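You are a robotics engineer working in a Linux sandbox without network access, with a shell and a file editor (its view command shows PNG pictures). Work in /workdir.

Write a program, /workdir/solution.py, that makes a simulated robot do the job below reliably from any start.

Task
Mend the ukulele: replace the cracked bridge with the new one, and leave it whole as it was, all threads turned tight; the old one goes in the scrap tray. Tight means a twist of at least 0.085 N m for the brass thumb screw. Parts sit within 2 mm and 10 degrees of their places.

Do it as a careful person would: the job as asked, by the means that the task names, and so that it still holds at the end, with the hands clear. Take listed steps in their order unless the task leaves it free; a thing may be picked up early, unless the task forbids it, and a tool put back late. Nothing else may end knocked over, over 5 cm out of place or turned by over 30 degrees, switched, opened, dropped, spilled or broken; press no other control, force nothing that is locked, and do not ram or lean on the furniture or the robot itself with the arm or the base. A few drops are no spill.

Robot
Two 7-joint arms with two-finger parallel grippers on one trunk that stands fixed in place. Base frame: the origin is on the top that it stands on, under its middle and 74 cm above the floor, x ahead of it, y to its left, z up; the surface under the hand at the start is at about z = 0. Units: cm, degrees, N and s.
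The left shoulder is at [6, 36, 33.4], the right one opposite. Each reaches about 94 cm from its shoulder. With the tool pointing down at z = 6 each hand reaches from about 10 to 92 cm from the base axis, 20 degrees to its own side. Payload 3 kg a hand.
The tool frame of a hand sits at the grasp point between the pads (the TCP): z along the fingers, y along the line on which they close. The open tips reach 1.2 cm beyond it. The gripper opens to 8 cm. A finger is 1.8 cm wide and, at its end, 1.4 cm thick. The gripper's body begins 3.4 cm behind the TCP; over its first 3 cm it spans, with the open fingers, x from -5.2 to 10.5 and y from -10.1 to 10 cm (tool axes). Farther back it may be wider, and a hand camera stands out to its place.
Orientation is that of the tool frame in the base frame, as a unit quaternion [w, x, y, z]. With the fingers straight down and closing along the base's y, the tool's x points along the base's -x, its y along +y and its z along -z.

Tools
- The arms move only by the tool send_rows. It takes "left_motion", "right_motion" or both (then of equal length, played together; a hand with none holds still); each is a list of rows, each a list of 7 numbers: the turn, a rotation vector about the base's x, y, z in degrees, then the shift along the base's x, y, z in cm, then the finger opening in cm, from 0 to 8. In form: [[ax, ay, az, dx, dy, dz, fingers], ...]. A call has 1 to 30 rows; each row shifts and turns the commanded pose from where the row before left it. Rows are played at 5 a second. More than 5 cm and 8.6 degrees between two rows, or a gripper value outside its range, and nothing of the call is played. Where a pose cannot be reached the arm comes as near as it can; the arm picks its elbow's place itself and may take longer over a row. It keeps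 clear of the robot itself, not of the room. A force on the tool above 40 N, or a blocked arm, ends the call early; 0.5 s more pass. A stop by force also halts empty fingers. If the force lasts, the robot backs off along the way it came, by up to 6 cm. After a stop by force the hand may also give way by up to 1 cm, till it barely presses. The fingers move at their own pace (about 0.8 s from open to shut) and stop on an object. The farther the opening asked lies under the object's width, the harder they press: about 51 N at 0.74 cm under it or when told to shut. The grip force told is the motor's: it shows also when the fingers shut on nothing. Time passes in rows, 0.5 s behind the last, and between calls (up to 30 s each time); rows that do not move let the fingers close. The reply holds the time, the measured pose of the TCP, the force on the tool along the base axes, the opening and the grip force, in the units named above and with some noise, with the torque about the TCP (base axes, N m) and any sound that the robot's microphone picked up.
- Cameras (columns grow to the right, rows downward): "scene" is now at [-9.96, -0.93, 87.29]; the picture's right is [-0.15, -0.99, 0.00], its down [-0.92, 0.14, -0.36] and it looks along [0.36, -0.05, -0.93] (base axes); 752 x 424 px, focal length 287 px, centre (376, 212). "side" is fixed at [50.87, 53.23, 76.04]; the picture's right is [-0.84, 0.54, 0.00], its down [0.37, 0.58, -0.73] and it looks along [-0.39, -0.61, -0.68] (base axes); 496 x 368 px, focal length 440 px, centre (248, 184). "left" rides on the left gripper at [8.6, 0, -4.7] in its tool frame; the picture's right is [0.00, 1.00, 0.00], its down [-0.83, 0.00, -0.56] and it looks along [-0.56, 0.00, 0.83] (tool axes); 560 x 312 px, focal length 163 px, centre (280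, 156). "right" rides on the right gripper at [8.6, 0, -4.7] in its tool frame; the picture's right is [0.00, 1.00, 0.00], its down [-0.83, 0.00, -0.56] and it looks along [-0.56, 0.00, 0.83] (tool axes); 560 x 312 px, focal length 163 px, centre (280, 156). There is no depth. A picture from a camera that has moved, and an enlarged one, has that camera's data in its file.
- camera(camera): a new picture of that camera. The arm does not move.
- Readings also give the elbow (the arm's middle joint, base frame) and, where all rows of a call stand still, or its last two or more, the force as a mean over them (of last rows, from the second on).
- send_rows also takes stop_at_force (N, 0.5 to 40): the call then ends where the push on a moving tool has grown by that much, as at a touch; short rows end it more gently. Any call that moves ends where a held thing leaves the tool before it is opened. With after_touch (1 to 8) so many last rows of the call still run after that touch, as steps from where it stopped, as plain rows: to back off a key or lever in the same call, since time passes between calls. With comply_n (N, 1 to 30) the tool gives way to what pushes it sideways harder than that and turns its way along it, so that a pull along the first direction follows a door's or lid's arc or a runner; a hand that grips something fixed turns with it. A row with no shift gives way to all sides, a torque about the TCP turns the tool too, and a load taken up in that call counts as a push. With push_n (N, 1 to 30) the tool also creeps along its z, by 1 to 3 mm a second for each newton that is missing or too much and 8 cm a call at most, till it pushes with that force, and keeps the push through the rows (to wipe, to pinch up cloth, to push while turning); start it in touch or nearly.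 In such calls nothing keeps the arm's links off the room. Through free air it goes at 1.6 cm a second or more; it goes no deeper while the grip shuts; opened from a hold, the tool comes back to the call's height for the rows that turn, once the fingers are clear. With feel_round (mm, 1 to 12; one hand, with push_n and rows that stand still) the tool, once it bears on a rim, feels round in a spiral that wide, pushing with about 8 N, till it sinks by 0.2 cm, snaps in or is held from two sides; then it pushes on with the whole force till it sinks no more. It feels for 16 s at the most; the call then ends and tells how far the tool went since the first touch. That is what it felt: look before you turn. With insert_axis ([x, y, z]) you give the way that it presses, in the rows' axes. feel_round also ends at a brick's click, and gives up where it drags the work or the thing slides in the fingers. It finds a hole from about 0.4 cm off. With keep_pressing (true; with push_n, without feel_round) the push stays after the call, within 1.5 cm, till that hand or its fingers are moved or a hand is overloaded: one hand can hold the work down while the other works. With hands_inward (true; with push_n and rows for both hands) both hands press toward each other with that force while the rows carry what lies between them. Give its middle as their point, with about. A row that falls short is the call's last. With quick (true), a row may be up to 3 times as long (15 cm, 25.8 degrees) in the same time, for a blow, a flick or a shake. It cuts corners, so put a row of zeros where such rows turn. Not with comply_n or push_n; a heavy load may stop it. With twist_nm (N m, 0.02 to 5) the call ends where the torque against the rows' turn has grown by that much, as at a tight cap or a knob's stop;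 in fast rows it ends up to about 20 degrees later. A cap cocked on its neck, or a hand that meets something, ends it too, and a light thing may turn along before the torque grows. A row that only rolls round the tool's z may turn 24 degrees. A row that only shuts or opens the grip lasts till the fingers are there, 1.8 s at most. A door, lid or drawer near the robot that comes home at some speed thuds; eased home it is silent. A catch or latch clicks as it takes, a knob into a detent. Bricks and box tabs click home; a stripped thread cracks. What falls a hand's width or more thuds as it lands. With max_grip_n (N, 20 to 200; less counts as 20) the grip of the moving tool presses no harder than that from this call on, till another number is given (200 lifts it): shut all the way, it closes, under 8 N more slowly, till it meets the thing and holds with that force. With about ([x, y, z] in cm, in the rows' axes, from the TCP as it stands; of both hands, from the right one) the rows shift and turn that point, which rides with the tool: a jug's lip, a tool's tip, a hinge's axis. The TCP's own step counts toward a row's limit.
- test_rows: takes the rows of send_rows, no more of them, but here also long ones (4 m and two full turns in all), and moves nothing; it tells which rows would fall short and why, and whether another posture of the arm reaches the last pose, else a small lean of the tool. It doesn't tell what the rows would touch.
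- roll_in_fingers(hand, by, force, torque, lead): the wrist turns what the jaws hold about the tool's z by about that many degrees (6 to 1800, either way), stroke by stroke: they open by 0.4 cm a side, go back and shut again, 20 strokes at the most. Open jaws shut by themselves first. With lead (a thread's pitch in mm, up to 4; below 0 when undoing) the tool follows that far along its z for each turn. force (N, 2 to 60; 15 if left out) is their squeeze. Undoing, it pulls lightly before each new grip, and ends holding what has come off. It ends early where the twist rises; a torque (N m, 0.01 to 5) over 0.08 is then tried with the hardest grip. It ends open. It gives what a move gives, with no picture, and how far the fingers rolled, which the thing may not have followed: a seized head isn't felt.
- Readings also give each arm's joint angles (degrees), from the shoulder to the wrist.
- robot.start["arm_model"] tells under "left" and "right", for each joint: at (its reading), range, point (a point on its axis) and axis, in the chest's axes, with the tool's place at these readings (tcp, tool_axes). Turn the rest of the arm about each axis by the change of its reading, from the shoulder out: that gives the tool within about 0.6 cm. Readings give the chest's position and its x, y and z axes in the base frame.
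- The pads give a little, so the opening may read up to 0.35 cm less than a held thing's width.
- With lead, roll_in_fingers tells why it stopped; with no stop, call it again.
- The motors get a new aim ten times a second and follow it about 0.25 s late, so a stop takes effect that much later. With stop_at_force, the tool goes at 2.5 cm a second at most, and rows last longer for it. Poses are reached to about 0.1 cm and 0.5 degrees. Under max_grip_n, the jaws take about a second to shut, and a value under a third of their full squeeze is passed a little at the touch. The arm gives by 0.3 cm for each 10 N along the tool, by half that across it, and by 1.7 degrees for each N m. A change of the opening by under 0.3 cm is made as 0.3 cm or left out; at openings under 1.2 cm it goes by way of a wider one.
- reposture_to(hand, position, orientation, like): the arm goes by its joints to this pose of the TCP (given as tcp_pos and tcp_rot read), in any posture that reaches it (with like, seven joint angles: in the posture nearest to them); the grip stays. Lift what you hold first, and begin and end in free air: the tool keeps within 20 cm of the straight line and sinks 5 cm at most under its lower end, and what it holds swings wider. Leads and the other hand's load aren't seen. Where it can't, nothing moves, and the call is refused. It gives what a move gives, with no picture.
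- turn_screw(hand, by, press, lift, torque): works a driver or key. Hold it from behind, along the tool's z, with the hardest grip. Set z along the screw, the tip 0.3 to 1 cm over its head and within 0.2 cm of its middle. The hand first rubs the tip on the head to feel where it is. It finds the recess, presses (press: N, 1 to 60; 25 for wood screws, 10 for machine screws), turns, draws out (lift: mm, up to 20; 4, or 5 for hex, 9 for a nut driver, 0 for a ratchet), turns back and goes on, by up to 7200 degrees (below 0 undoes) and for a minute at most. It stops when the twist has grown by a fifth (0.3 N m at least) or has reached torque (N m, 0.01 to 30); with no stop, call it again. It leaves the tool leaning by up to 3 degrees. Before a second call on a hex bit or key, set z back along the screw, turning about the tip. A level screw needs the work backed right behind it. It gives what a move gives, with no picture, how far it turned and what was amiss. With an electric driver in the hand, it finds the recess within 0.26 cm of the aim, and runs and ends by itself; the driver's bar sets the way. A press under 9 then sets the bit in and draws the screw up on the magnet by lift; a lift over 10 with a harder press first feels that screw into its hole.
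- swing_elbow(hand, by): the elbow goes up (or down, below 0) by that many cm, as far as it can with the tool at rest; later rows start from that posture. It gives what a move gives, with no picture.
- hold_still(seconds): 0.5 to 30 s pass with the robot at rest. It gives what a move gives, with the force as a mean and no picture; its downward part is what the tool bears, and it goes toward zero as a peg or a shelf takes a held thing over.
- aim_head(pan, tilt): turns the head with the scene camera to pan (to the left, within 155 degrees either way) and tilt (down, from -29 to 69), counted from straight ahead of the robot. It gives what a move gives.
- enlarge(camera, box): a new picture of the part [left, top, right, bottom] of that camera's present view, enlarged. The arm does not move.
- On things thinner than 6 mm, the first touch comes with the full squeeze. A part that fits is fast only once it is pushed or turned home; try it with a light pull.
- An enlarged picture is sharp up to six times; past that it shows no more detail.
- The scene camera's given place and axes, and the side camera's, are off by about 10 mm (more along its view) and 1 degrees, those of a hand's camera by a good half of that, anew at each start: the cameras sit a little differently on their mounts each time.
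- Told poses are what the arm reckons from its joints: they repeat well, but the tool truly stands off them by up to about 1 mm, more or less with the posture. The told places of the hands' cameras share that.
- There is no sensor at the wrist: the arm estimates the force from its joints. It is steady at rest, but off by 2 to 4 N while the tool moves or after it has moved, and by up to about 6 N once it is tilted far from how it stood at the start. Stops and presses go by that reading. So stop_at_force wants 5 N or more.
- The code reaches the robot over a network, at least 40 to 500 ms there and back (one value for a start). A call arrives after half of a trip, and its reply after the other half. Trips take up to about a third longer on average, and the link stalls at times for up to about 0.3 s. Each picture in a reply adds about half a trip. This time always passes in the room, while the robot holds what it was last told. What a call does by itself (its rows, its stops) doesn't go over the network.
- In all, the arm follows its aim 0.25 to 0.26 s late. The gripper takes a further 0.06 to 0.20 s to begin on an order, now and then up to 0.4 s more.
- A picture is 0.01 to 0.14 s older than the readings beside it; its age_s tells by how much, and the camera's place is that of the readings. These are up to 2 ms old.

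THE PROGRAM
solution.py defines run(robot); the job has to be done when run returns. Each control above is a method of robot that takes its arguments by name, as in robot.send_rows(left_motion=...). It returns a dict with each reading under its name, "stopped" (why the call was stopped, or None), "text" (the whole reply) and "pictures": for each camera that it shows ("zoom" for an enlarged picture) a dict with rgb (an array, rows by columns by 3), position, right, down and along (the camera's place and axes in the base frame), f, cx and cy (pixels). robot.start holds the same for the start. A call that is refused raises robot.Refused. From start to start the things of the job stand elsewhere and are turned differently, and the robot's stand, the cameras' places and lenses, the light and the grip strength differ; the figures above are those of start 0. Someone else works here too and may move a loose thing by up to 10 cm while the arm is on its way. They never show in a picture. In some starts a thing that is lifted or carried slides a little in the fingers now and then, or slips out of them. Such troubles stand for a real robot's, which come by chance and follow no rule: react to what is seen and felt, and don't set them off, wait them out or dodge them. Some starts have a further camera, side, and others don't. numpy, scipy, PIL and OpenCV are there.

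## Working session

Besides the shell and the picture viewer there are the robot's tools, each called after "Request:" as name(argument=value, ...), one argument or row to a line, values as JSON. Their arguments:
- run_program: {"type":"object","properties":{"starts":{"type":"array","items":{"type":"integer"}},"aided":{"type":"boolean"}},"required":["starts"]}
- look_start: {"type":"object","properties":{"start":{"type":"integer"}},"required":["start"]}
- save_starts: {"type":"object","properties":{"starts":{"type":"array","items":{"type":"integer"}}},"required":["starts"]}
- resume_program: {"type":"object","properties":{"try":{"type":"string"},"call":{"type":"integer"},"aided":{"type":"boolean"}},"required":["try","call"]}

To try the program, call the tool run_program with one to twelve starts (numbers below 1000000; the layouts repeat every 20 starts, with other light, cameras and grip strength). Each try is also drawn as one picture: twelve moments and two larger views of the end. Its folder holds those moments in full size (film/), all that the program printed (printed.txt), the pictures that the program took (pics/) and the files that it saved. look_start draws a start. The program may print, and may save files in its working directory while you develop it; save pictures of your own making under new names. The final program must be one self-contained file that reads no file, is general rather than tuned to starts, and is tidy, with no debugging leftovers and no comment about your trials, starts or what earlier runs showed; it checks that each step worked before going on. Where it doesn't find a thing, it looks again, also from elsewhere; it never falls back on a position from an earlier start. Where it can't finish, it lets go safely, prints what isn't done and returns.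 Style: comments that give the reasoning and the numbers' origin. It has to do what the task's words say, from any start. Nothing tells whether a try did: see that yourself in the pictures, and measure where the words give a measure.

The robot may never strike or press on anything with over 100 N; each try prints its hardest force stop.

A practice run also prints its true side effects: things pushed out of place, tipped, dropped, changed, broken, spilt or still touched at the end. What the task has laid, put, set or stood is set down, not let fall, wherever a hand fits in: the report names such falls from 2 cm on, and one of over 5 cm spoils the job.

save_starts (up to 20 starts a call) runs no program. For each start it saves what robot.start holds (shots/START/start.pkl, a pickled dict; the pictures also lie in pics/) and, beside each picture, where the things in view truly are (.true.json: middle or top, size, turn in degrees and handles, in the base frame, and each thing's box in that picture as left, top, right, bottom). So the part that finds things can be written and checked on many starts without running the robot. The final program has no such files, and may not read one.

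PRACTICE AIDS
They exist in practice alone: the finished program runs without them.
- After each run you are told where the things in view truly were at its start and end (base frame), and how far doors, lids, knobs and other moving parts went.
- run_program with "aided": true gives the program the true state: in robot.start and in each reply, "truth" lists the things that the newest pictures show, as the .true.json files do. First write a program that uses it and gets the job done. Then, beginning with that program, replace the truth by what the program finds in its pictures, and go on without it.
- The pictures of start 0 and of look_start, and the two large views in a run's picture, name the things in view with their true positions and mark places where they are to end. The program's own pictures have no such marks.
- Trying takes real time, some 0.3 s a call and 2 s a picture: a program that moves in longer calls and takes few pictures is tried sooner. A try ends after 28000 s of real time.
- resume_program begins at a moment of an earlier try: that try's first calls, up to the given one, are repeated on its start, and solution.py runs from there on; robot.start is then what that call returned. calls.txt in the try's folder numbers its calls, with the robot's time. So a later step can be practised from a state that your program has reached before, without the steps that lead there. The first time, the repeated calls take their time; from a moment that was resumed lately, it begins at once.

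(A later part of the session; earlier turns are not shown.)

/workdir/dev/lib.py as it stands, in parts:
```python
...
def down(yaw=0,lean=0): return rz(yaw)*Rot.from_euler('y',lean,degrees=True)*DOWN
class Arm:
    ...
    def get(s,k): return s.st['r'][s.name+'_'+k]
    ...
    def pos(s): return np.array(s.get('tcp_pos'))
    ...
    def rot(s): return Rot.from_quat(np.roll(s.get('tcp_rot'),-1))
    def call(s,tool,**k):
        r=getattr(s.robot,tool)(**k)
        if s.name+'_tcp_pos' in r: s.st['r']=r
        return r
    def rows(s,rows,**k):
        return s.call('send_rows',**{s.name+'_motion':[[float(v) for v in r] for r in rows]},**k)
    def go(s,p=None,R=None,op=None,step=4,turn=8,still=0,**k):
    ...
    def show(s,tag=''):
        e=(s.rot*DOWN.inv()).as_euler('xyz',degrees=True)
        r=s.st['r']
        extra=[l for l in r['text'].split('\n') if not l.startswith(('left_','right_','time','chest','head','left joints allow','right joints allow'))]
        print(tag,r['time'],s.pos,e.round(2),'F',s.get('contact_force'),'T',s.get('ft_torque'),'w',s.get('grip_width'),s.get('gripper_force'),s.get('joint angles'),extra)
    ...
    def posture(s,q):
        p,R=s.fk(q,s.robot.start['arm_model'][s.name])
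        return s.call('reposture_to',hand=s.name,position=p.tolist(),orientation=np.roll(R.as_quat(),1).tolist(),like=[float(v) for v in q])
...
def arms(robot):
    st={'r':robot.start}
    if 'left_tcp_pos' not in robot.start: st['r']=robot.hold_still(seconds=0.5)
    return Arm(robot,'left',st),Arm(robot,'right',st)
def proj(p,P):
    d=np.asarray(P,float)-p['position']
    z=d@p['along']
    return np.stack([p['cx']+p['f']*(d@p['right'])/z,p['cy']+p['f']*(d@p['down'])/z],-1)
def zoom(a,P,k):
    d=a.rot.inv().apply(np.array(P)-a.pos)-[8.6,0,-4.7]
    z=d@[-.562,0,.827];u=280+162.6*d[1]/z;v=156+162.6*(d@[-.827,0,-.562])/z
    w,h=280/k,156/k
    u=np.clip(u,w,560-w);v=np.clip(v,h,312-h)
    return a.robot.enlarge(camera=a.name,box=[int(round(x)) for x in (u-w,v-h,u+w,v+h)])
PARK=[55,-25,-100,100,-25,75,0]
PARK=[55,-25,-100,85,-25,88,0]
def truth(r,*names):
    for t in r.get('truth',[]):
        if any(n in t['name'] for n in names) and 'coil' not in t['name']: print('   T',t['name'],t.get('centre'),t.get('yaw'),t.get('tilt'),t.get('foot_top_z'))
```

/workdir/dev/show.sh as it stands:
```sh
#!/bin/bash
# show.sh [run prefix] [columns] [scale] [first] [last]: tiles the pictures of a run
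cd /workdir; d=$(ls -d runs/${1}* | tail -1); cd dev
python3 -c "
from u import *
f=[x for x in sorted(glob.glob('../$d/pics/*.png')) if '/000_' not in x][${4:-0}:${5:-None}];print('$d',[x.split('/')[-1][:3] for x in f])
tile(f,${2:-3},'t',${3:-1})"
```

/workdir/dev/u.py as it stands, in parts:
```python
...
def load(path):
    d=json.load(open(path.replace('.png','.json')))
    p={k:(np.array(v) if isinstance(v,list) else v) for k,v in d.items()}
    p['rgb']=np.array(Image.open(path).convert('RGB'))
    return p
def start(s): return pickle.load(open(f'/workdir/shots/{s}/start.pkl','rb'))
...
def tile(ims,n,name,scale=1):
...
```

View /workdir/pics/t.png

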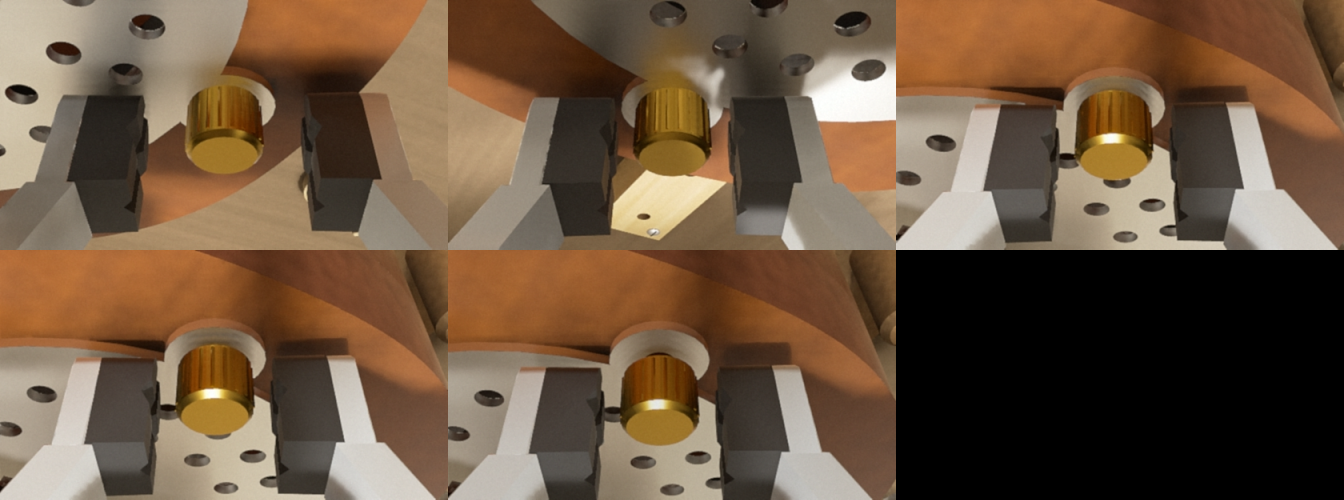

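```bash
cd /workdir; tail -3 runs/006*/calls.txt; sed -i 's/^DOWN=/np.set_printoptions(precision=2,suppress=True,linewidth=200)\nDOWN=/' dev/lib.py; cat dev/lib.py - > solution.py <<'E'
def run(robot):
    L,R=arms(robot)
    s=np.array([21.95,5.1,0])
    R.open=2.4
    R.rows([[0,0,-23,0,0,0,2.4]]*14);R.show('back')
    for i in range(3):
        r=R.call('roll_in_fingers',hand='right',by=-900,lead=-0.8);R.show('roll')
        print(r['stopped'],[k for k in r if not k.startswith(('left','right'))])
        truth(zoom(R,s+[0,0,7.2],4),'screw')
        if R.get('grip_width')<1.6: break
        R.rows([[0,0,-20,0,0,0,2.4]]*9);R.show('back')
    R.open=0
    R.go(R.pos+[0,0,2],step=.3,stop_at_force=8);R.show('lift')
    truth(zoom(R,R.pos+[0,0,-1],5),'screw')
    R.go(R.pos+[0,0,2],down(90))
    truth(zoom(R,s+[0,0,6.3],6),'screw')
    r=robot.camera(camera='side');uv=proj(r['pictures']['side'],R.pos-[0,0,2])
    robot.enlarge(camera='side',box=[int(x) for x in (uv[0]-40,uv[1]-30,uv[0]+40,uv[1]+30)])
    p=R.pos
    for d in ([0,0,0],[.03,0,0],[.03,0,0],[.03,0,0],[.03,0,0],[-.03,0,0],[-.03,0,0],[-.03,0,0],[-.03,0,0],[0,.05,0],[0,.05,0],[0,-.05,0],[0,-.05,0],[0,0,-.5],[0,0,-.5],[0,0,1],[0,0,0],[3,0,0],[-3,0,0],[0,3,0],[0,-3,0],[0,0,0]):
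        R.rows([[0,0,0,*d,0]]);p=p+d;print(d,R.pos-p,R.get('contact_force'))
E
```

```text
13 78.1 s enlarge
14 148.8 s roll_in_fingers
15 149.0 s enlarge
```

Request:
resume_program(
  try="006_start0",
  call=14,
  aided=true,
)

```text
start 0: the program ran to its end; ended at 200 s after 31 calls; force stops 0; side effects: rz screw is still touched; picture: runs/007_start0/film.png
truly, at the start (base frame, cm): new bridge middle [32.1, 17.3, 0.8], turned -45.0 degrees; cover plate middle [22.0, -2.0, 6.6], turned -90.0 degrees; brass thumb screw middle [22.0, 5.3, 6.2], turned -90.0 degrees; brass thumb screw middle [22.0, -9.3, 6.2], turned -90.0 degrees; scrap tray top [14.0, -25.5, 0.4], turned 90.0 degrees; resonator leaflet middle [50.5, -17.6, 13.3], turned -95.0 degrees; duster middle [43.9, -64.2, 2.5], its own corners [[45.2, -54.6, 0.1], [40.9, -63.3, 0.1], [43.8, -70.8, 0.1], [42.8, -60.4, 4.2]], 16% lying open; polish bottle middle [27.5, -53.5, 4.1], turned -90.0 degrees; pickup leaflet middle [52.9, 50.0, 13.3], turned -90.0 degrees; black screw coil middle [32.5, 39.0, 0.6], turned -90.0 degrees
truly, at the end (base frame, cm): new bridge middle [32.1, 17.3, 0.8], turned -45.0 degrees; cover plate middle [21.9, -2.2, 6.6], turned -90.0 degrees; brass thumb screw middle [19.5, 5.2, 9.8], turned -19.0 degrees; brass thumb screw middle [22.0, -9.5, 6.2], turned -90.0 degrees; cracked bridge middle [21.9, -2.2, 5.8], turned -90.0 degrees; scrap tray top [14.0, -25.5, 0.4], turned 90.0 degrees; resonator ukulele middle [22.0, -17.9, 3.9], turned -90.0 degrees; scrap tray middle [14.0, -25.5, 1.1], turned -90.0 degrees; resonator leaflet middle [50.5, -17.6, 13.3], turned -95.0 degrees; black screw coil middle [32.5, 39.0, 0.6], turned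 -90.0 degrees
back 152.4 [21.93  5.09  8.02] [  0.47  -0.02 -22.37] F [0.5, 0.5, 0.3] T [-0.19, 0.03, 0.07] w 2.5 0.1 [51.9, 13.3, 14.9, 148.5, -10.5, 18.6, 98.8] []
roll 176.1 [21.88  5.06  8.66] [  0.3    0.36 -72.02] F [-0.3, -0.5, -2.0] T [-0.04, -0.28, -0.02] w 1.3 17.5 [-5.6, 34.5, 66.1, 143.8, -60.3, 36.4, -177.4] ['fingers rolled: -490.0', 'strokes: 3', 'stopped: it has come off its thread and is still held']
it has come off its thread and is still held ['stopped', 'text', 'time', 'chest position', 'chest axes', 'head pan, tilt', 'fingers rolled', 'strokes', 'truth', 'pictures']
   T brass thumb screw [21.9, 5.1, 7.2] -61.0 1 [6.2, 8.3]
   T brass thumb screw [22.0, -9.5, 6.2] -90.0 0 [5.2, 7.3]
lift 178.3 [21.89  5.09 10.72] [  0.3    0.36 -72.02] F [-0.4, 0.2, -2.0] T [-0.24, -0.16, 0.08] w 1.25 50.8 [-10.2, 32.8, 71.8, 144.7, -56.4, 38.0, -180.0] []
   T brass thumb screw [21.9, 5.1, 9.3] -61.0 1 [8.2, 10.3]
   T brass thumb screw [22.0, -9.5, 6.2] -90.0 0 [5.2, 7.3]
   T brass thumb screw [22.0, 5.1, 9.9] -21.0 1 [8.8, 10.9]
   T brass thumb screw [22.0, -9.5, 6.2] -90.0 0 [5.2, 7.3]
[0, 0, 0] [-0.03  0.   -0.02] [-0.2, -0.2, -1.7]
[0.03, 0, 0] [-0.06  0.   -0.02] [-0.2, -0.1, -1.8]
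[0.03, 0, 0] [-0.1   0.   -0.02] [0.4, -0.2, -1.6]
[0.03, 0, 0] [-0.02 -0.03  0.  ] [0.5, -0.3, -1.3]
[0.03, 0, 0] [-0.04 -0.03 -0.01] [0.7, -0.2, -1.3]
[-0.03, 0, 0] [-0.01 -0.03 -0.01] [0.7, -0.2, -1.3]
[-0.03, 0, 0] [-0.07 -0.01 -0.01] [1.3, -0.5, -1.4]
[-0.03, 0, 0] [-0.01 -0.01 -0.01] [1.1, -0.4, -1.3]
[-0.03, 0, 0] [-0.08 -0.02 -0.05] [1.1, -0.7, -1.0]
[0, 0.05, 0] [-0.08 -0.07 -0.05] [1.0, -0.7, -1.0]
[0, 0.05, 0] [-0.07 -0.01 -0.05] [1.0, -1.4, -1.1]
[0, -0.05, 0] [-0.07  0.04 -0.04] [0.9, -1.4, -0.9]
[0, -0.05, 0] [-0.08 -0.01 -0.04] [0.8, -1.0, -1.4]
[0, 0, -0.5] [-0.05  0.01 -0.05] [1.7, -0.2, -0.6]
[0, 0, -0.5] [-0.04 -0.03 -0.04] [1.2, -0.2, 0.4]
[0, 0, 1] [-0.07 -0.02 -0.09] [1.0, -0.2, -1.5]
[0, 0, 0] [-0.06 -0.02 -0.1 ] [0.9, -0.3, -1.4]
[3, 0, 0] [-2.44  0.02  0.01] [-0.8, -0.8, 0.2]
[-3, 0, 0] [-2.4  -0.01  0.  ] [1.0, 0.3, 0.5]
[0, 3, 0] [-2.49  0.02 -0.04] [0.3, -1.1, -1.0]
[0, -3, 0] [-2.46  0.   -0.04] [0.1, 0.6, -0.5]
[0, 0, 0] [-2.45  0.05 -0.03] [0.2, 0.6, -0.3]
```

```bash
cd /workdir; dev/show.sh "" 3 .8
```

```text
runs/007_start0 ['025', '027', '029', '030', '031']
```

View /workdir/pics/t.png

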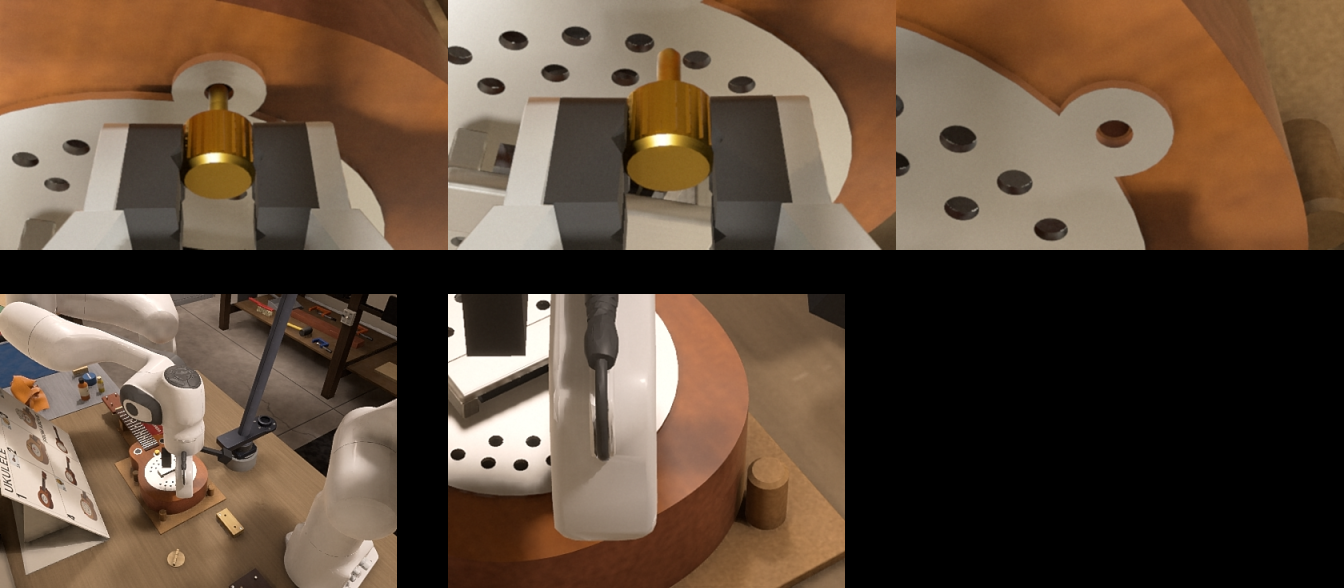

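```bash
cd /workdir
cat dev/lib.py - > solution.py <<'E'
def run(robot):
    L,R=arms(robot)
    for a in (L,R):
        r=a.go([*a.pos[:2],48],op=2)
    L.posture(PARK)
    robot.aim_head(pan=0,tilt=55)
    R.go([30,-10,45],down(90))
    B=Rot.from_euler('x',90,degrees=True)*down(90)
    R.go([18,5,45],B);R.show()
    cam=np.array(robot.camera(camera='scene')['pictures']['scene']['position'])
    d=cam-R.pos;a=np.degrees(np.arctan2(d[0],d[2]))
    out=[]
    for k in (0,-90,0,90,180):
        R.go([18,5,45],Rot.from_euler('y',a+k,degrees=True)*B,still=2);R.show()
        p=robot.camera(camera='scene')['pictures']['scene'];u,v=proj(p,R.pos+[0,-13,0])
        z=robot.enlarge(camera='scene',box=[int(x) for x in (u-150,v-85,u+150,v+85)])['pictures']['zoom']
        out.append((z,R.pos,R.rot.as_matrix()))
    pickle.dump(out,open('hand.pkl','wb'))
E
```

```text
(no output)
```

Request:
run_program(
  starts=[2],
  aided=true,
)

```text
start 2: the program ran to its end; ended at 32 s after 22 calls; force stops 0; side effects: none; picture: runs/008_start2/film.png
truly, at the start (base frame, cm): new bridge middle [42.8, 21.3, 0.8], turned 93.0 degrees; cover plate middle [32.0, -2.0, 6.6], turned -90.0 degrees; brass thumb screw middle [32.0, 5.3, 6.2], turned -90.0 degrees; brass thumb screw middle [32.0, -9.3, 6.2], turned -90.0 degrees; cracked bridge middle [32.0, -2.0, 5.8], turned -90.0 degrees; scrap tray top [24.0, -25.5, 0.4], turned 90.0 degrees; resonator leaflet middle [60.0, -17.9, 13.3], turned -98.0 degrees; polish bottle middle [37.5, -53.5, 4.1], turned -90.0 degrees; resonator ukulele middle [32.0, -17.7, 3.9], turned -90.0 degrees; scrap tray middle [24.0, -25.5, 1.1], turned -90.0 degrees; pickup leaflet middle [62.9, 50.0, 13.3], turned -90.0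 degrees; oil vial middle [31.0, -54.5, 3.0], turned -90.0 degrees; black screw coil middle [42.5, 39.0, 0.6], turned -90.0 degrees; duster middle [53.9, -64.3, 2.5], its own corners [[55.1, -54.6, 0.1], [50.9, -63.3, 0.1], [53.8, -70.9, 0.1], [52.7, -60.4, 4.2]], 16% lying open
truly, at the end (base frame, cm): new bridge middle [42.8, 21.3, 0.8], turned 93.0 degrees; cover plate middle [32.0, -2.0, 6.6], turned -90.0 degrees; brass thumb screw middle [32.0, 5.3, 6.2], turned -90.0 degrees; brass thumb screw middle [32.0, -9.3, 6.2], turned -90.0 degrees; cracked bridge middle [32.0, -2.0, 5.8], turned -90.0 degrees; scrap tray top [24.0, -25.5, 0.4], turned 90.0 degrees
 14.5 [18.09  4.98 45.1 ] [-134.8   -89.92 -134.8 ] F [-3.7, 3.7, 2.1] T [-0.16, 0.05, -0.46] w 1.99 0.0 [70.1, -45.5, 0.3, 161.2, 140.1, 32.5, -144.6] []
 17.1 [18.    4.98 44.88] [ -90.24  -59.58 -179.58] F [-3.4, 3.9, 0.8] T [-0.09, -0.26, -0.3] w 1.99 0.1 [60.9, -46.3, 9.1, 162.5, 139.5, 36.6, -168.8] []
 20.7 [18.04  5.   44.99] [ -90.04   30.84 -179.84] F [-3.5, 3.4, 0.2] T [0.07, -0.28, -0.34] w 1.99 0.1 [6.0, -87.1, 59.8, 170.2, 149.2, 75.7, -208.7] []
 24.2 [18.05  4.95 44.96] [-89.62 -59.48 179.5 ] F [-2.9, 3.3, 1.2] T [-0.11, 0.0, -0.4] w 1.99 0.0 [24.0, -63.7, 43.0, 167.0, 140.0, 58.1, -139.9] []
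 27.8 [18.02  4.95 45.02] [ 89.7  -30.41   0.16] F [-4.1, 4.0, 0.5] T [-0.01, -0.11, -0.61] w 1.99 0.0 [45.3, -50.6, 23.7, 164.1, 137.9, 43.8, -66.9] []
 31.4 [18.04  4.98 44.95] [89.28 58.96 -0.78] F [-3.7, 3.4, 1.0] T [-0.1, 0.04, -0.49] w 1.99 0.1 [69.3, -45.5, 1.6, 161.1, 141.1, 31.8, 4.6] []
```

```bash
cd /workdir/dev; cat > /tmp/a.py <<'E'
import sys; sys.path.insert(0,'/workdir/dev')
from u import *
f=glob.glob('../runs/008*/**/hand.pkl',recursive=True);print(f)
ims=[]
for p,t,R in pickle.load(open(f[0],'rb')):
    d=R.T@(p['position']-t);ax=1 if abs(d[0])>abs(d[1]) else 0;print(d.round(),ax)
    s=22
    A,Z=np.meshgrid(np.arange(-14,14,1/s),np.arange(3,-32,-1/s),indexing='ij')
    uv=proj(p,t+A[...,None]*R[:,ax]+Z[...,None]*R[:,2]).astype(np.float32)
    im=cv2.remap(p['rgb'],uv[...,0],uv[...,1],1);im=((im/255)**.7*255).astype(np.uint8)
    for a in range(-12,14,2): im[(a+14)*s,::5]=(0,255,255);cv2.putText(im,f'{"xy"[ax]}{a}',(2,(a+14)*s-2),0,.4,(255,255,0))
    for z in range(2,-32,-2): im[::5,(3-z)*s]=(0,255,255);cv2.putText(im,f'{z}',((3-z)*s+2,12),0,.4,(255,255,0))
    ims.append(im)
tile([ims[i] for i in (0,1,3,4)],2,'t')
E
python3 /tmp/a.py
```

```text
['../runs/008_start2/hand.pkl']
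[-51.   0.  -5.] 1
[  0. -51.  -5.] 0
[-51.  -0.  -5.] 1
[ 0. 51. -5.] 0
[51.  0. -5.] 1
```

View /workdir/pics/t.png

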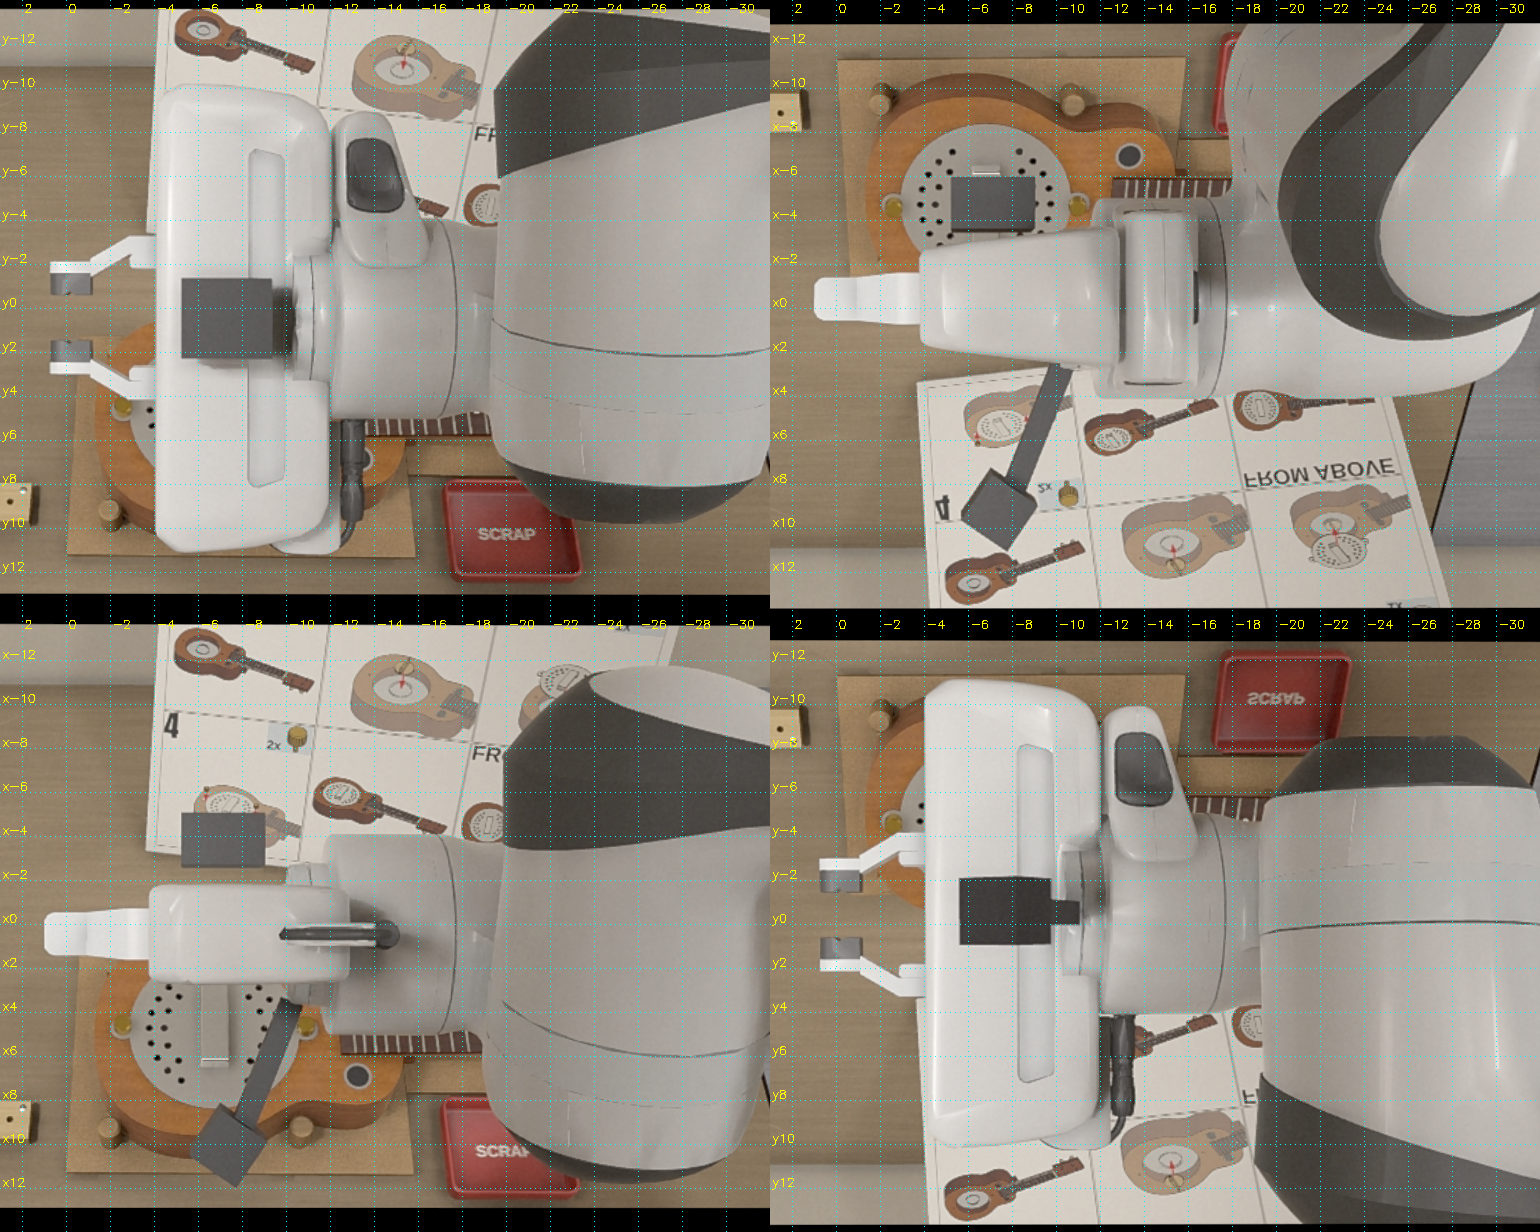

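```bash
cd /workdir
cat > dev/lib2.py <<'E'
import numpy as np, cv2, pickle
from scipy.spatial.transform import Rotation as Rot
np.set_printoptions(precision=2,suppress=True,linewidth=250)
def log(*a): print(*a,file=open('log.txt','a'))
DOWN=Rot.from_matrix(np.diag([-1.,1.,-1.]))
PARK=[55,-25,-100,85,-25,88,0]
def rz(a): return Rot.from_euler('z',a,degrees=True)
def down(yaw=0,lean=0): return rz(yaw)*Rot.from_euler('y',lean,degrees=True)*DOWN
def at(p,z): return np.array([p[0],p[1],z],float)
class Arm:
    def __init__(s,robot,name,st):
        s.robot,s.name,s.st=robot,name,st
        s.side=1 if name=='left' else -1
        s.open=min(8,round(s.get('grip_width'),1)) if s.get('gripper_force')<3 else 0
        s.sync()
    def sync(s): s.aim=(s.pos,s.rot)
    def get(s,k): return s.st['r'][s.name+'_'+k]
    @property
    def pos(s): return np.array(s.get('tcp_pos'))
    @property
    def rot(s): return Rot.from_quat(np.roll(s.get('tcp_rot'),-1))
    def call(s,tool,**k):
        r=getattr(s.robot,tool)(**k)
        if s.name+'_tcp_pos' in r: s.st['r']=r
        if tool!='send_rows': s.sync()
        if r['stopped'] or 'sound' in r['text']: s.show('!!'+tool)
        return r
    def rows(s,rows,**k):
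        r=s.call('send_rows',**{s.name+'_motion':[[float(v) for v in r] for r in rows]},**k)
        p,R=s.aim
        for w in rows: p=p+w[3:6];R=Rot.from_rotvec(w[:3],degrees=True)*R
        s.aim=(p,R);s.open=rows[-1][6]
        if r['stopped'] or 'push_n' in k or np.linalg.norm(p-s.pos)>.35: s.sync()
        return r
    def split(s,p,R):
        q=(R*DOWN.inv()).as_quat();yaw=np.degrees(2*np.arctan2(q[2],q[3]))
        mid=np.degrees(np.arctan2(p[1]-36*s.side,p[0]-6))-45*s.side
        yaw=mid+(yaw-mid+180)%360-180
        return yaw,(R*down(yaw).inv()).as_rotvec(degrees=True)
    def path(s,poses,step=4.5,turn=8):
        p,R=s.aim;rows=[]
        for q,S in poses:
            S=R if S is None else S
            (y0,t0),(y1,t1)=s.split(p,R),s.split(q,S)
            n=max(1,int(np.ceil(max(np.linalg.norm(q-p)/step,(abs(y1-y0)+np.linalg.norm(t1-t0))/turn))))
            for i in range(1,n+1):
                N=Rot.from_rotvec(t0+(t1-t0)*i/n,degrees=True)*down(y0+(y1-y0)*i/n)
                rows.append([*(N*R.inv()).as_rotvec(degrees=True),*((q-p)/n),s.open]);R=N
            p=q
        return rows
    def go(s,*poses,op=None,step=4.5,turn=8,still=0,**k):
        if op is not None: s.open=op
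        rows=s.path(poses,step,turn)+[[0]*6+[s.open]]*still
        for i in range(0,len(rows),30):
            r=s.rows(rows[i:i+30],**k)
            if r['stopped']: break
        if np.linalg.norm(poses[-1][0]-s.pos)>.3 and not r['stopped']: s.show('!!short')
        return r
    def fine(s,p,R=None):
        for i in range(3):
            e=p-s.pos
            log('  fine',e)
            if np.linalg.norm(e[:2])<.035: break
            s.rows([[0,0,0,e[0],e[1],.15*(-1)**i,s.open]]); 
        s.aim=(at(p,s.aim[0][2]),s.aim[1])
    def grip(s,op,**k): return s.rows([[0]*6+[op]],**k)
    def show(s,tag=''):
        r=s.st['r'];y,t=s.split(s.pos,s.rot)
        extra=[l for l in r['text'].split('\n') if not l.startswith(('left_','right_','time','chest','head','left joints allow','right joints allow'))]
        log(tag,r['time'],s.pos,round(y,1),t[:2].round(1),'F',s.get('contact_force'),'Tz',s.get('ft_torque')[2],'w',s.get('grip_width'),s.get('gripper_force'),np.round(s.get('joint angles')).astype(int),extra or '')
    def fk(s,q,m):
        p=np.array(m['tcp']);R=Rot.from_matrix(np.array(m['tool_axes']).T)
        for i in reversed(range(7)):
            T=Rot.from_rotvec(np.array(m['axis'][i])*(q[i]-m['at'][i]),degrees=True)
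            p=T.apply(p-m['point'][i])+m['point'][i];R=T*R
        return p+s.st['r']['chest position'],R
    def posture(s,q):
        p,R=s.fk(q,s.robot.start['arm_model'][s.name])
        return s.call('reposture_to',hand=s.name,position=p.tolist(),orientation=np.roll(R.as_quat(),1).tolist(),like=[float(v) for v in q])
    def test(s,*poses):
        rows=s.path(poses,100,40)
        return s.robot.test_rows(**{s.name+'_motion':[[float(v) for v in r] for r in rows]})['text']
def arms(robot):
    st={'r':robot.start}
    if 'left_tcp_pos' not in robot.start: st['r']=robot.hold_still(seconds=0.5)
    return Arm(robot,'left',st),Arm(robot,'right',st)
def zoom(a,P,k,tag):
    d=a.rot.inv().apply(np.array(P)-a.pos)-[8.6,0,-4.7]
    z=d@[-.562,0,.827];u=280+162.6*d[1]/z;v=156+162.6*(d@[-.827,0,-.562])/z
    w,h=280/k,156/k
    u=np.clip(u,w,560-w);v=np.clip(v,h,312-h)
    r=a.robot.enlarge(camera=a.name,box=[int(round(x)) for x in (u-w,v-h,u+w,v+h)])
    pickle.dump(dict(r['pictures']['zoom'],tcp=a.pos,rot=a.rot.as_matrix(),truth=r.get('truth')),open(tag+'.pkl','wb'))
    T=[t for t in r.get('truth',[]) if any(n in t['name'] for n in('thumb','bridge','cover plate')) and np.linalg.norm(np.array(t['centre'])-P)<3]
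    log('   pic',tag,[(t['name'][:5],t['centre'],t['yaw'],t['tilt']) for t in T])
    return r
def thing(r,n): return [t for t in r['truth'] if t['name']==n][0]
HUB=[52,-25,0,128,0,77,0]
E
cat > dev/seq.py <<'E'
def unscrew(R,s,hole,tag,yaws):
    R.go((at(s,11),down(0)),op=3);R.fine(at(s,11))
    R.go((at(s,7.45),down(0)),step=1);R.show('on screw')
    zoom(R,at(s,6.8),5,tag+'_on')
    for i in range(5):
        r=R.call('roll_in_fingers',hand='right',by=-1800,lead=-0.7,force=25);R.show('roll')
        if R.get('grip_width')<1.6: break
        R.open=2.4
        y=R.split(R.pos,R.rot)[0];n=int(y//23)+1
        R.rows([[*R.rot.apply([0,0,y/n]),0,0,0,2.4]]*n)
    R.open=0
    R.go((at(R.pos,11.5),None),step=1);R.show('lifted')
    zoom(R,R.pos-[0,0,1],6,tag+'_held')
    for y in yaws:
        t=R.test((at(hole,11.5),down(y)),(at(hole,2.6),down(y)));log(y,t)
        if 'every row' in t: break
    R.go((at(hole,11.5),down(y)),(at(hole,7),down(y)))
    zoom(R,at(hole,1.6),4,tag+'_block')
    R.go((at(hole,4.3),down(y)),step=1);R.fine(at(hole,4.3))
    zoom(R,at(hole,2.3),6,tag+'_overhole')
    R.go((at(hole,2.6),down(y)),step=.15,stop_at_force=6);R.show('in block')
    R.grip(2.4)
    zoom(R,at(hole,2),6,tag+'_inblock')
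    R.go((at(hole,12),None))
def run(robot):
    L,R=arms(robot)
    c=at(thing(robot.start,'cover plate')['centre'],0)
    nb=thing(robot.start,'new bridge')
    for a in (L,R): a.go((at(a.pos,48),None),op=3)
    for a in (L,R): a.posture(PARK)
    robot.aim_head(pan=0,tilt=65)
    r=robot.enlarge(camera='scene',box=[188,106,564,318]);pickle.dump(dict(r['pictures']['zoom'],truth=r['truth']),open('scene.pkl','wb'))
    R.posture(HUB);R.show('hub')
    for i,(y,z) in enumerate(((150,16),(75,20),(0,15))):
        R.go((at(c,z),down(y)),still=1);zoom(R,at(c,6.3),1.8,f'cal{i}')
    unscrew(R,c+[0,7.3,0],c+[-6,20.5,0],'sa',(60,75,90,105,120))
    unscrew(R,c+[0,-7.3,0],c+[-6,16.5,0],'sb',(60,75,90,105,120))
    R.go((at(c,15),down(0)),op=4,still=1);c2=at(thing(zoom(R,at(c,6.3),1.8,'plate0'),'cover plate')['centre'],0)
    R.go((at(c2,7.6),down(0)),step=2);R.grip(0);R.show('plate grip')
    zoom(R,at(c2,6.3),1.3,'plate_grip')
    R.go((at(c2,9),None),step=.4,stop_at_force=12);R.go((at(c2,12),None));R.show('plate up')
    zoom(R,R.pos-[0,0,1.3],1.3,'plate_held')
    rest=np.array([c[0]-17.5,16,0])
    R.go((at(rest+[12,-2,0],12),down(50)),(at(rest,12),down(60)),(at(rest,3),down(60)))
    R.go((at(rest,1.5),None),step=.15,stop_at_force=6);R.show('plate down');R.grip(4)
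    R.go((at(rest,12),None));zoom(R,at(rest,.8),2,'plate_rest')
    R.go((at(rest+[12,-2,0],14),down(50)),(at(c,14),down(0)),still=1);zoom(R,at(c,5.5),2,'well_old')
    R.go((at(c+[5,-8,0],42),down(45)));R.posture(PARK)
    L.posture(HUB)
    L.go((at(c,12),down(0,-15)),op=2.5,still=1);ob=at(thing(zoom(L,at(c,5.5),3,'old'),'cracked bridge')['centre'],0)
    L.go((at(ob,6.8),None),step=1);L.grip(0,max_grip_n=30);L.show('old grip');zoom(L,at(ob,5.8),4,'old_grip')
    L.go((at(ob,8),None),step=.4,stop_at_force=12);L.go((at(ob,11),None));zoom(L,L.pos-[0,0,1],4,'old_held')
    tr=c+[-7,-21.5,0]
    log(L.test((at(tr,11),down(-115,-15)),(at(tr,2),down(-115,-15))))
    L.go((at(tr,13),down(-115,-15)));zoom(L,at(tr,1),2,'tray')
    L.go((at(tr,6),None));L.go((at(tr,1.8),None),step=.2,stop_at_force=6);L.show('tray');L.grip(2)
    L.go((at(tr,13),None));zoom(L,at(tr,1),3,'old_tray')
    L.go((at(c+[5,0,0],25),down(-60)),(at(c+[5,8,0],42),down(-45)));L.posture(PARK)
    r=robot.enlarge(camera='scene',box=[188,106,564,318]);pickle.dump(dict(r['pictures']['zoom'],truth=r['truth']),open('scene2.pkl','wb'))
    nb=thing(r,'new bridge');b=np.array(nb['centre'])
    R.posture(HUB);R.go((at(c,14),down(0)),op=2.5,still=1);zoom(R,at(c,5.5),2,'well');zoom(R,at(c,5.2),5,'ring')
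    y=(nb['yaw']+20)%180-20
    R.go((at(b,14),down(y)),(at(b,8),down(y)),still=1);nb=thing(zoom(R,b,3,'new'),'new bridge');b=np.array(nb['centre']);y=(nb['yaw']+20)%180-20
    R.go((at(b,8),down(y)));R.go((at(b,1.75),None),stop_at_force=8);R.grip(0);R.show('new grip')
    R.go((at(b,11),None));zoom(R,R.pos-[0,0,1],4,'new_held')
    R.go((at(ob,11),down(0)),(at(ob,8),None));R.fine(at(ob,8));zoom(R,R.pos-[0,0,1.5],3,'new_over')
    R.go((at(ob,6.3),None),step=.15,stop_at_force=6);R.show('seated');R.grip(2.5)
    R.go((at(ob,13),None));zoom(R,at(ob,5.5),4,'new_in')
    R.go((at(rest+[12,-2,0],12),down(50)),(at(rest,10),down(60)),op=4);t=thing(zoom(R,at(rest,.8),2,'plate_rest2'),'cover plate')
    rest=at(t['centre'],0);y=(t['yaw']+90)%180
    R.go((at(rest,10),down(y)),(at(rest,2.1),down(y)),step=2);R.grip(0);R.show('plate grip')
    R.go((at(rest,12),None),(at(rest+[12,-2,0],12),down(50)),(at(ob,12),down(0)),(at(ob,9.2),down(0)));R.fine(at(ob,9.2))
    zoom(R,R.pos-[0,0,1.3],1.3,'plate_over')
    R.go((at(ob,7.2),None),step=.15,stop_at_force=6);R.show('plate seated');R.grip(4)
    R.go((at(ob,15),None));c2=at(thing(zoom(R,at(ob,6.3),1.8,'plate_on'),'cover plate')['centre'],0)
    hole=c+[-6,16.5,0];s=c2+[0,-7.3,0]
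    R.go((at(hole,12),down(75)),(at(hole,7),down(75)),op=3);zoom(R,at(hole,2),4,'sb_stand')
    R.go((at(hole,2.75),None),step=1);R.grip(0);R.go((at(hole,11.5),None));zoom(R,R.pos-[0,0,1],6,'sb_held2')
    R.go((at(s,11.5),down(170)),(at(s,9.2),None));R.fine(at(s,9.2));zoom(R,at(s,7),6,'sb_overear')
    R.go((at(s,7.6),None),step=.1,stop_at_force=6);R.show('in ear')
    zoom(R,at(s,7),6,'sb_inear')
E
cat dev/lib2.py dev/seq.py > solution.py
```

```text
(no output)
```

Request:
run_program(
  starts=[7,3,2],
  aided=true,
)

```text
start 7: the program crashed; ended at 96 s after 21 calls; force stops 0; side effects: none; picture: runs/009_start7/film.png
truly, at the start (base frame, cm): new bridge middle [31.2, 20.3, 0.8], turned 81.0 degrees; cover plate middle [22.0, -2.0, 6.6], turned -90.0 degrees; brass thumb screw middle [22.0, 5.3, 6.2], turned -90.0 degrees; brass thumb screw middle [22.0, -9.3, 6.2], turned -90.0 degrees; cracked bridge middle [22.0, -2.0, 5.8], turned -90.0 degrees; scrap tray top [14.0, -25.5, 0.4], turned 90.0 degrees; resonator leaflet middle [47.6, -11.0, 13.3], turned -79.0 degrees; polish bottle middle [27.5, -53.5, 4.1], turned -90.0 degrees; resonator ukulele middle [22.0, -17.7, 3.9], turned -90.0 degrees; scrap tray middle [14.0, -25.5, 1.1], turned -90.0 degrees; oil vial middle [21.0, -54.5, 3.0], turned -90.0 degrees; duster middle [43.9, -64.3, 2.5], its own corners [[45.1, -54.6, 0.1], [40.9, -63.3, 0.1], [43.8, -70.9, 0.1], [42.7, -60.4, 4.2]], 16% lying open; pickup leaflet middle [52.9, 50.0, 13.3], turned -90.0 degrees
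truly, at the end (base frame, cm): new bridge middle [31.2, 20.3, 0.8], turned 81.0 degrees; cover plate middle [22.0, -2.2, 6.6], turned -90.0 degrees; brass thumb screw middle [21.9, 5.1, 6.5], turned -152.0 degrees; brass thumb screw middle [22.0, -9.5, 6.2], turned -90.0 degrees; cracked bridge middle [22.0, -2.2, 5.8], turned -90.0 degrees; scrap tray top [14.0, -25.5, 0.4], turned 90.0 degrees; resonator ukulele middle [22.0, -17.9, 3.9], turned -90.0 degrees; resonator leaflet middle [47.6, -11.0, 13.3], turned -79.0 degrees; scrap tray middle [14.0, -25.5, 1.1], turned -90.0 degrees; black screw coil middle [32.5, 39.0, 0.6], turned -90.0 degrees; pickup base plate middle [24.1, 48.7, 2.4], turned -90.0 degrees
Traceback (most recent call last):
  File "solution.py", line 134, in run
    unscrew(R,c+[0,7.3,0],c+[-6,20.5,0],'sa',(60,75,90,105,120))
    ~~~~~~~^^^^^^^^^^^^^^^^^^^^^^^^^^^^^^^^^^^^^^^^^^^^^^^^^^^^^
  File "solution.py", line 108, in unscrew
    R.rows([[*R.rot.apply([0,0,y/n]),0,0,0,2.4]]*n)
    ~~~~~~^^^^^^^^^^^^^^^^^^^^^^^^^^^^^^^^^^^^^^^^^
  File "solution.py", line 29, in rows
    r=s.call('send_rows',**{s.name+'_motion':[[float(v) for v in r] for r in rows]},**k)
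  File "solution.py", line 23, in call
    r=getattr(s.robot,tool)(**k)
Refused: the rows must be a list of 1 to 30 entries

start 3: the program crashed; ended at 98 s after 19 calls; force stops 0; side effects: none; picture: runs/009_start3/film.png
truly, at the start (base frame, cm): new bridge middle [27.7, 20.9, 0.8], turned 159.0 degrees; cover plate middle [22.0, 3.0, 6.6], turned -90.0 degrees; brass thumb screw middle [22.0, 10.3, 6.2], turned -90.0 degrees; brass thumb screw middle [22.0, -4.3, 6.2], turned -90.0 degrees; cracked bridge middle [22.0, 3.0, 5.8], turned -90.0 degrees; scrap tray top [14.0, -20.5, 0.4], turned 90.0 degrees; resonator leaflet middle [46.0, 6.8, 13.3], turned -95.0 degrees; pickup leaflet middle [52.9, 55.0, 13.3], turned -90.0 degrees; black screw coil middle [32.5, 44.0, 0.6], turned -90.0 degrees
truly, at the end (base frame, cm): new bridge middle [27.7, 20.9, 0.8], turned 159.0 degrees; cover plate middle [22.0, 2.8, 6.6], turned -90.0 degrees; brass thumb screw middle [22.0, 10.1, 6.5], turned -157.0 degrees; brass thumb screw middle [22.0, -4.5, 6.2], turned -90.0 degrees; cracked bridge middle [22.0, 2.8, 5.8], turned -90.0 degrees; scrap tray top [14.0, -20.5, 0.4], turned 90.0 degrees; resonator ukulele middle [22.0, -12.9, 3.9], turned -90.0 degrees; resonator leaflet middle [46.0, 6.8, 13.3], turned -95.0 degrees; scrap tray middle [14.0, -20.5, 1.1], turned -90.0 degrees; black screw coil middle [32.5, 44.0, 0.6], turned -90.0 degrees; pickup base plate middle [24.1, 53.7, 2.4], turned -90.0 degrees
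Traceback (most recent call last):
  File "solution.py", line 134, in run
    unscrew(R,c+[0,7.3,0],c+[-6,20.5,0],'sa',(60,75,90,105,120))
    ~~~~~~~^^^^^^^^^^^^^^^^^^^^^^^^^^^^^^^^^^^^^^^^^^^^^^^^^^^^^
  File "solution.py", line 108, in unscrew
    R.rows([[*R.rot.apply([0,0,y/n]),0,0,0,2.4]]*n)
    ~~~~~~^^^^^^^^^^^^^^^^^^^^^^^^^^^^^^^^^^^^^^^^^
  File "solution.py", line 29, in rows
    r=s.call('send_rows',**{s.name+'_motion':[[float(v) for v in r] for r in rows]},**k)
  File "solution.py", line 23, in call
    r=getattr(s.robot,tool)(**k)
Refused: the rows must be a list of 1 to 30 entries

start 2: the program crashed; ended at 93 s after 20 calls; force stops 0; side effects: none; picture: runs/009_start2/film.png
truly, at the start (base frame, cm): new bridge middle [42.8, 21.3, 0.8], turned 93.0 degrees; cover plate middle [32.0, -2.0, 6.6], turned -90.0 degrees; brass thumb screw middle [32.0, 5.3, 6.2], turned -90.0 degrees; brass thumb screw middle [32.0, -9.3, 6.2], turned -90.0 degrees; cracked bridge middle [32.0, -2.0, 5.8], turned -90.0 degrees; scrap tray top [24.0, -25.5, 0.4], turned 90.0 degrees; resonator leaflet middle [60.0, -17.9, 13.3], turned -98.0 degrees; polish bottle middle [37.5, -53.5, 4.1], turned -90.0 degrees; resonator ukulele middle [32.0, -17.7, 3.9], turned -90.0 degrees; scrap tray middle [24.0, -25.5, 1.1], turned -90.0 degrees; pickup leaflet middle [62.9, 50.0, 13.3], turned -90.0 degrees; oil vial middle [31.0, -54.5, 3.0], turned -90.0 degrees; black screw coil middle [42.5, 39.0, 0.6], turned -90.0 degrees; duster middle [53.9, -64.3, 2.5], its own corners [[55.1, -54.6, 0.1], [50.9, -63.3, 0.1], [53.8, -70.9, 0.1], [52.7, -60.4, 4.2]], 16% lying open
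truly, at the end (base frame, cm): new bridge middle [42.8, 21.3, 0.8], turned 93.0 degrees; cover plate middle [31.9, -2.2, 6.6], turned -90.0 degrees; brass thumb screw middle [31.8, 5.1, 6.5], turned -165.0 degrees; brass thumb screw middle [32.0, -9.5, 6.2], turned -90.0 degrees; cracked bridge middle [31.9, -2.2, 5.8], turned -89.0 degrees; scrap tray top [24.0, -25.5, 0.4], turned 90.0 degrees; resonator ukulele middle [32.0, -17.9, 3.9], turned -90.0 degrees; scrap tray middle [24.0, -25.5, 1.1], turned -90.0 degrees; resonator leaflet middle [60.0, -17.9, 13.3], turned -98.0 degrees; black screw coil middle [42.5, 39.0, 0.6], turned -90.0 degrees; pickup base plate middle [34.1, 48.7, 2.4], turned -90.0 degrees
Traceback (most recent call last):
  File "solution.py", line 134, in run
    unscrew(R,c+[0,7.3,0],c+[-6,20.5,0],'sa',(60,75,90,105,120))
    ~~~~~~~^^^^^^^^^^^^^^^^^^^^^^^^^^^^^^^^^^^^^^^^^^^^^^^^^^^^^
  File "solution.py", line 108, in unscrew
    R.rows([[*R.rot.apply([0,0,y/n]),0,0,0,2.4]]*n)
    ~~~~~~^^^^^^^^^^^^^^^^^^^^^^^^^^^^^^^^^^^^^^^^^
  File "solution.py", line 29, in rows
    r=s.call('send_rows',**{s.name+'_motion':[[float(v) for v in r] for r in rows]},**k)
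  File "solution.py", line 23, in call
    r=getattr(s.robot,tool)(**k)
Refused: the rows must be a list of 1 to 30 entries
```

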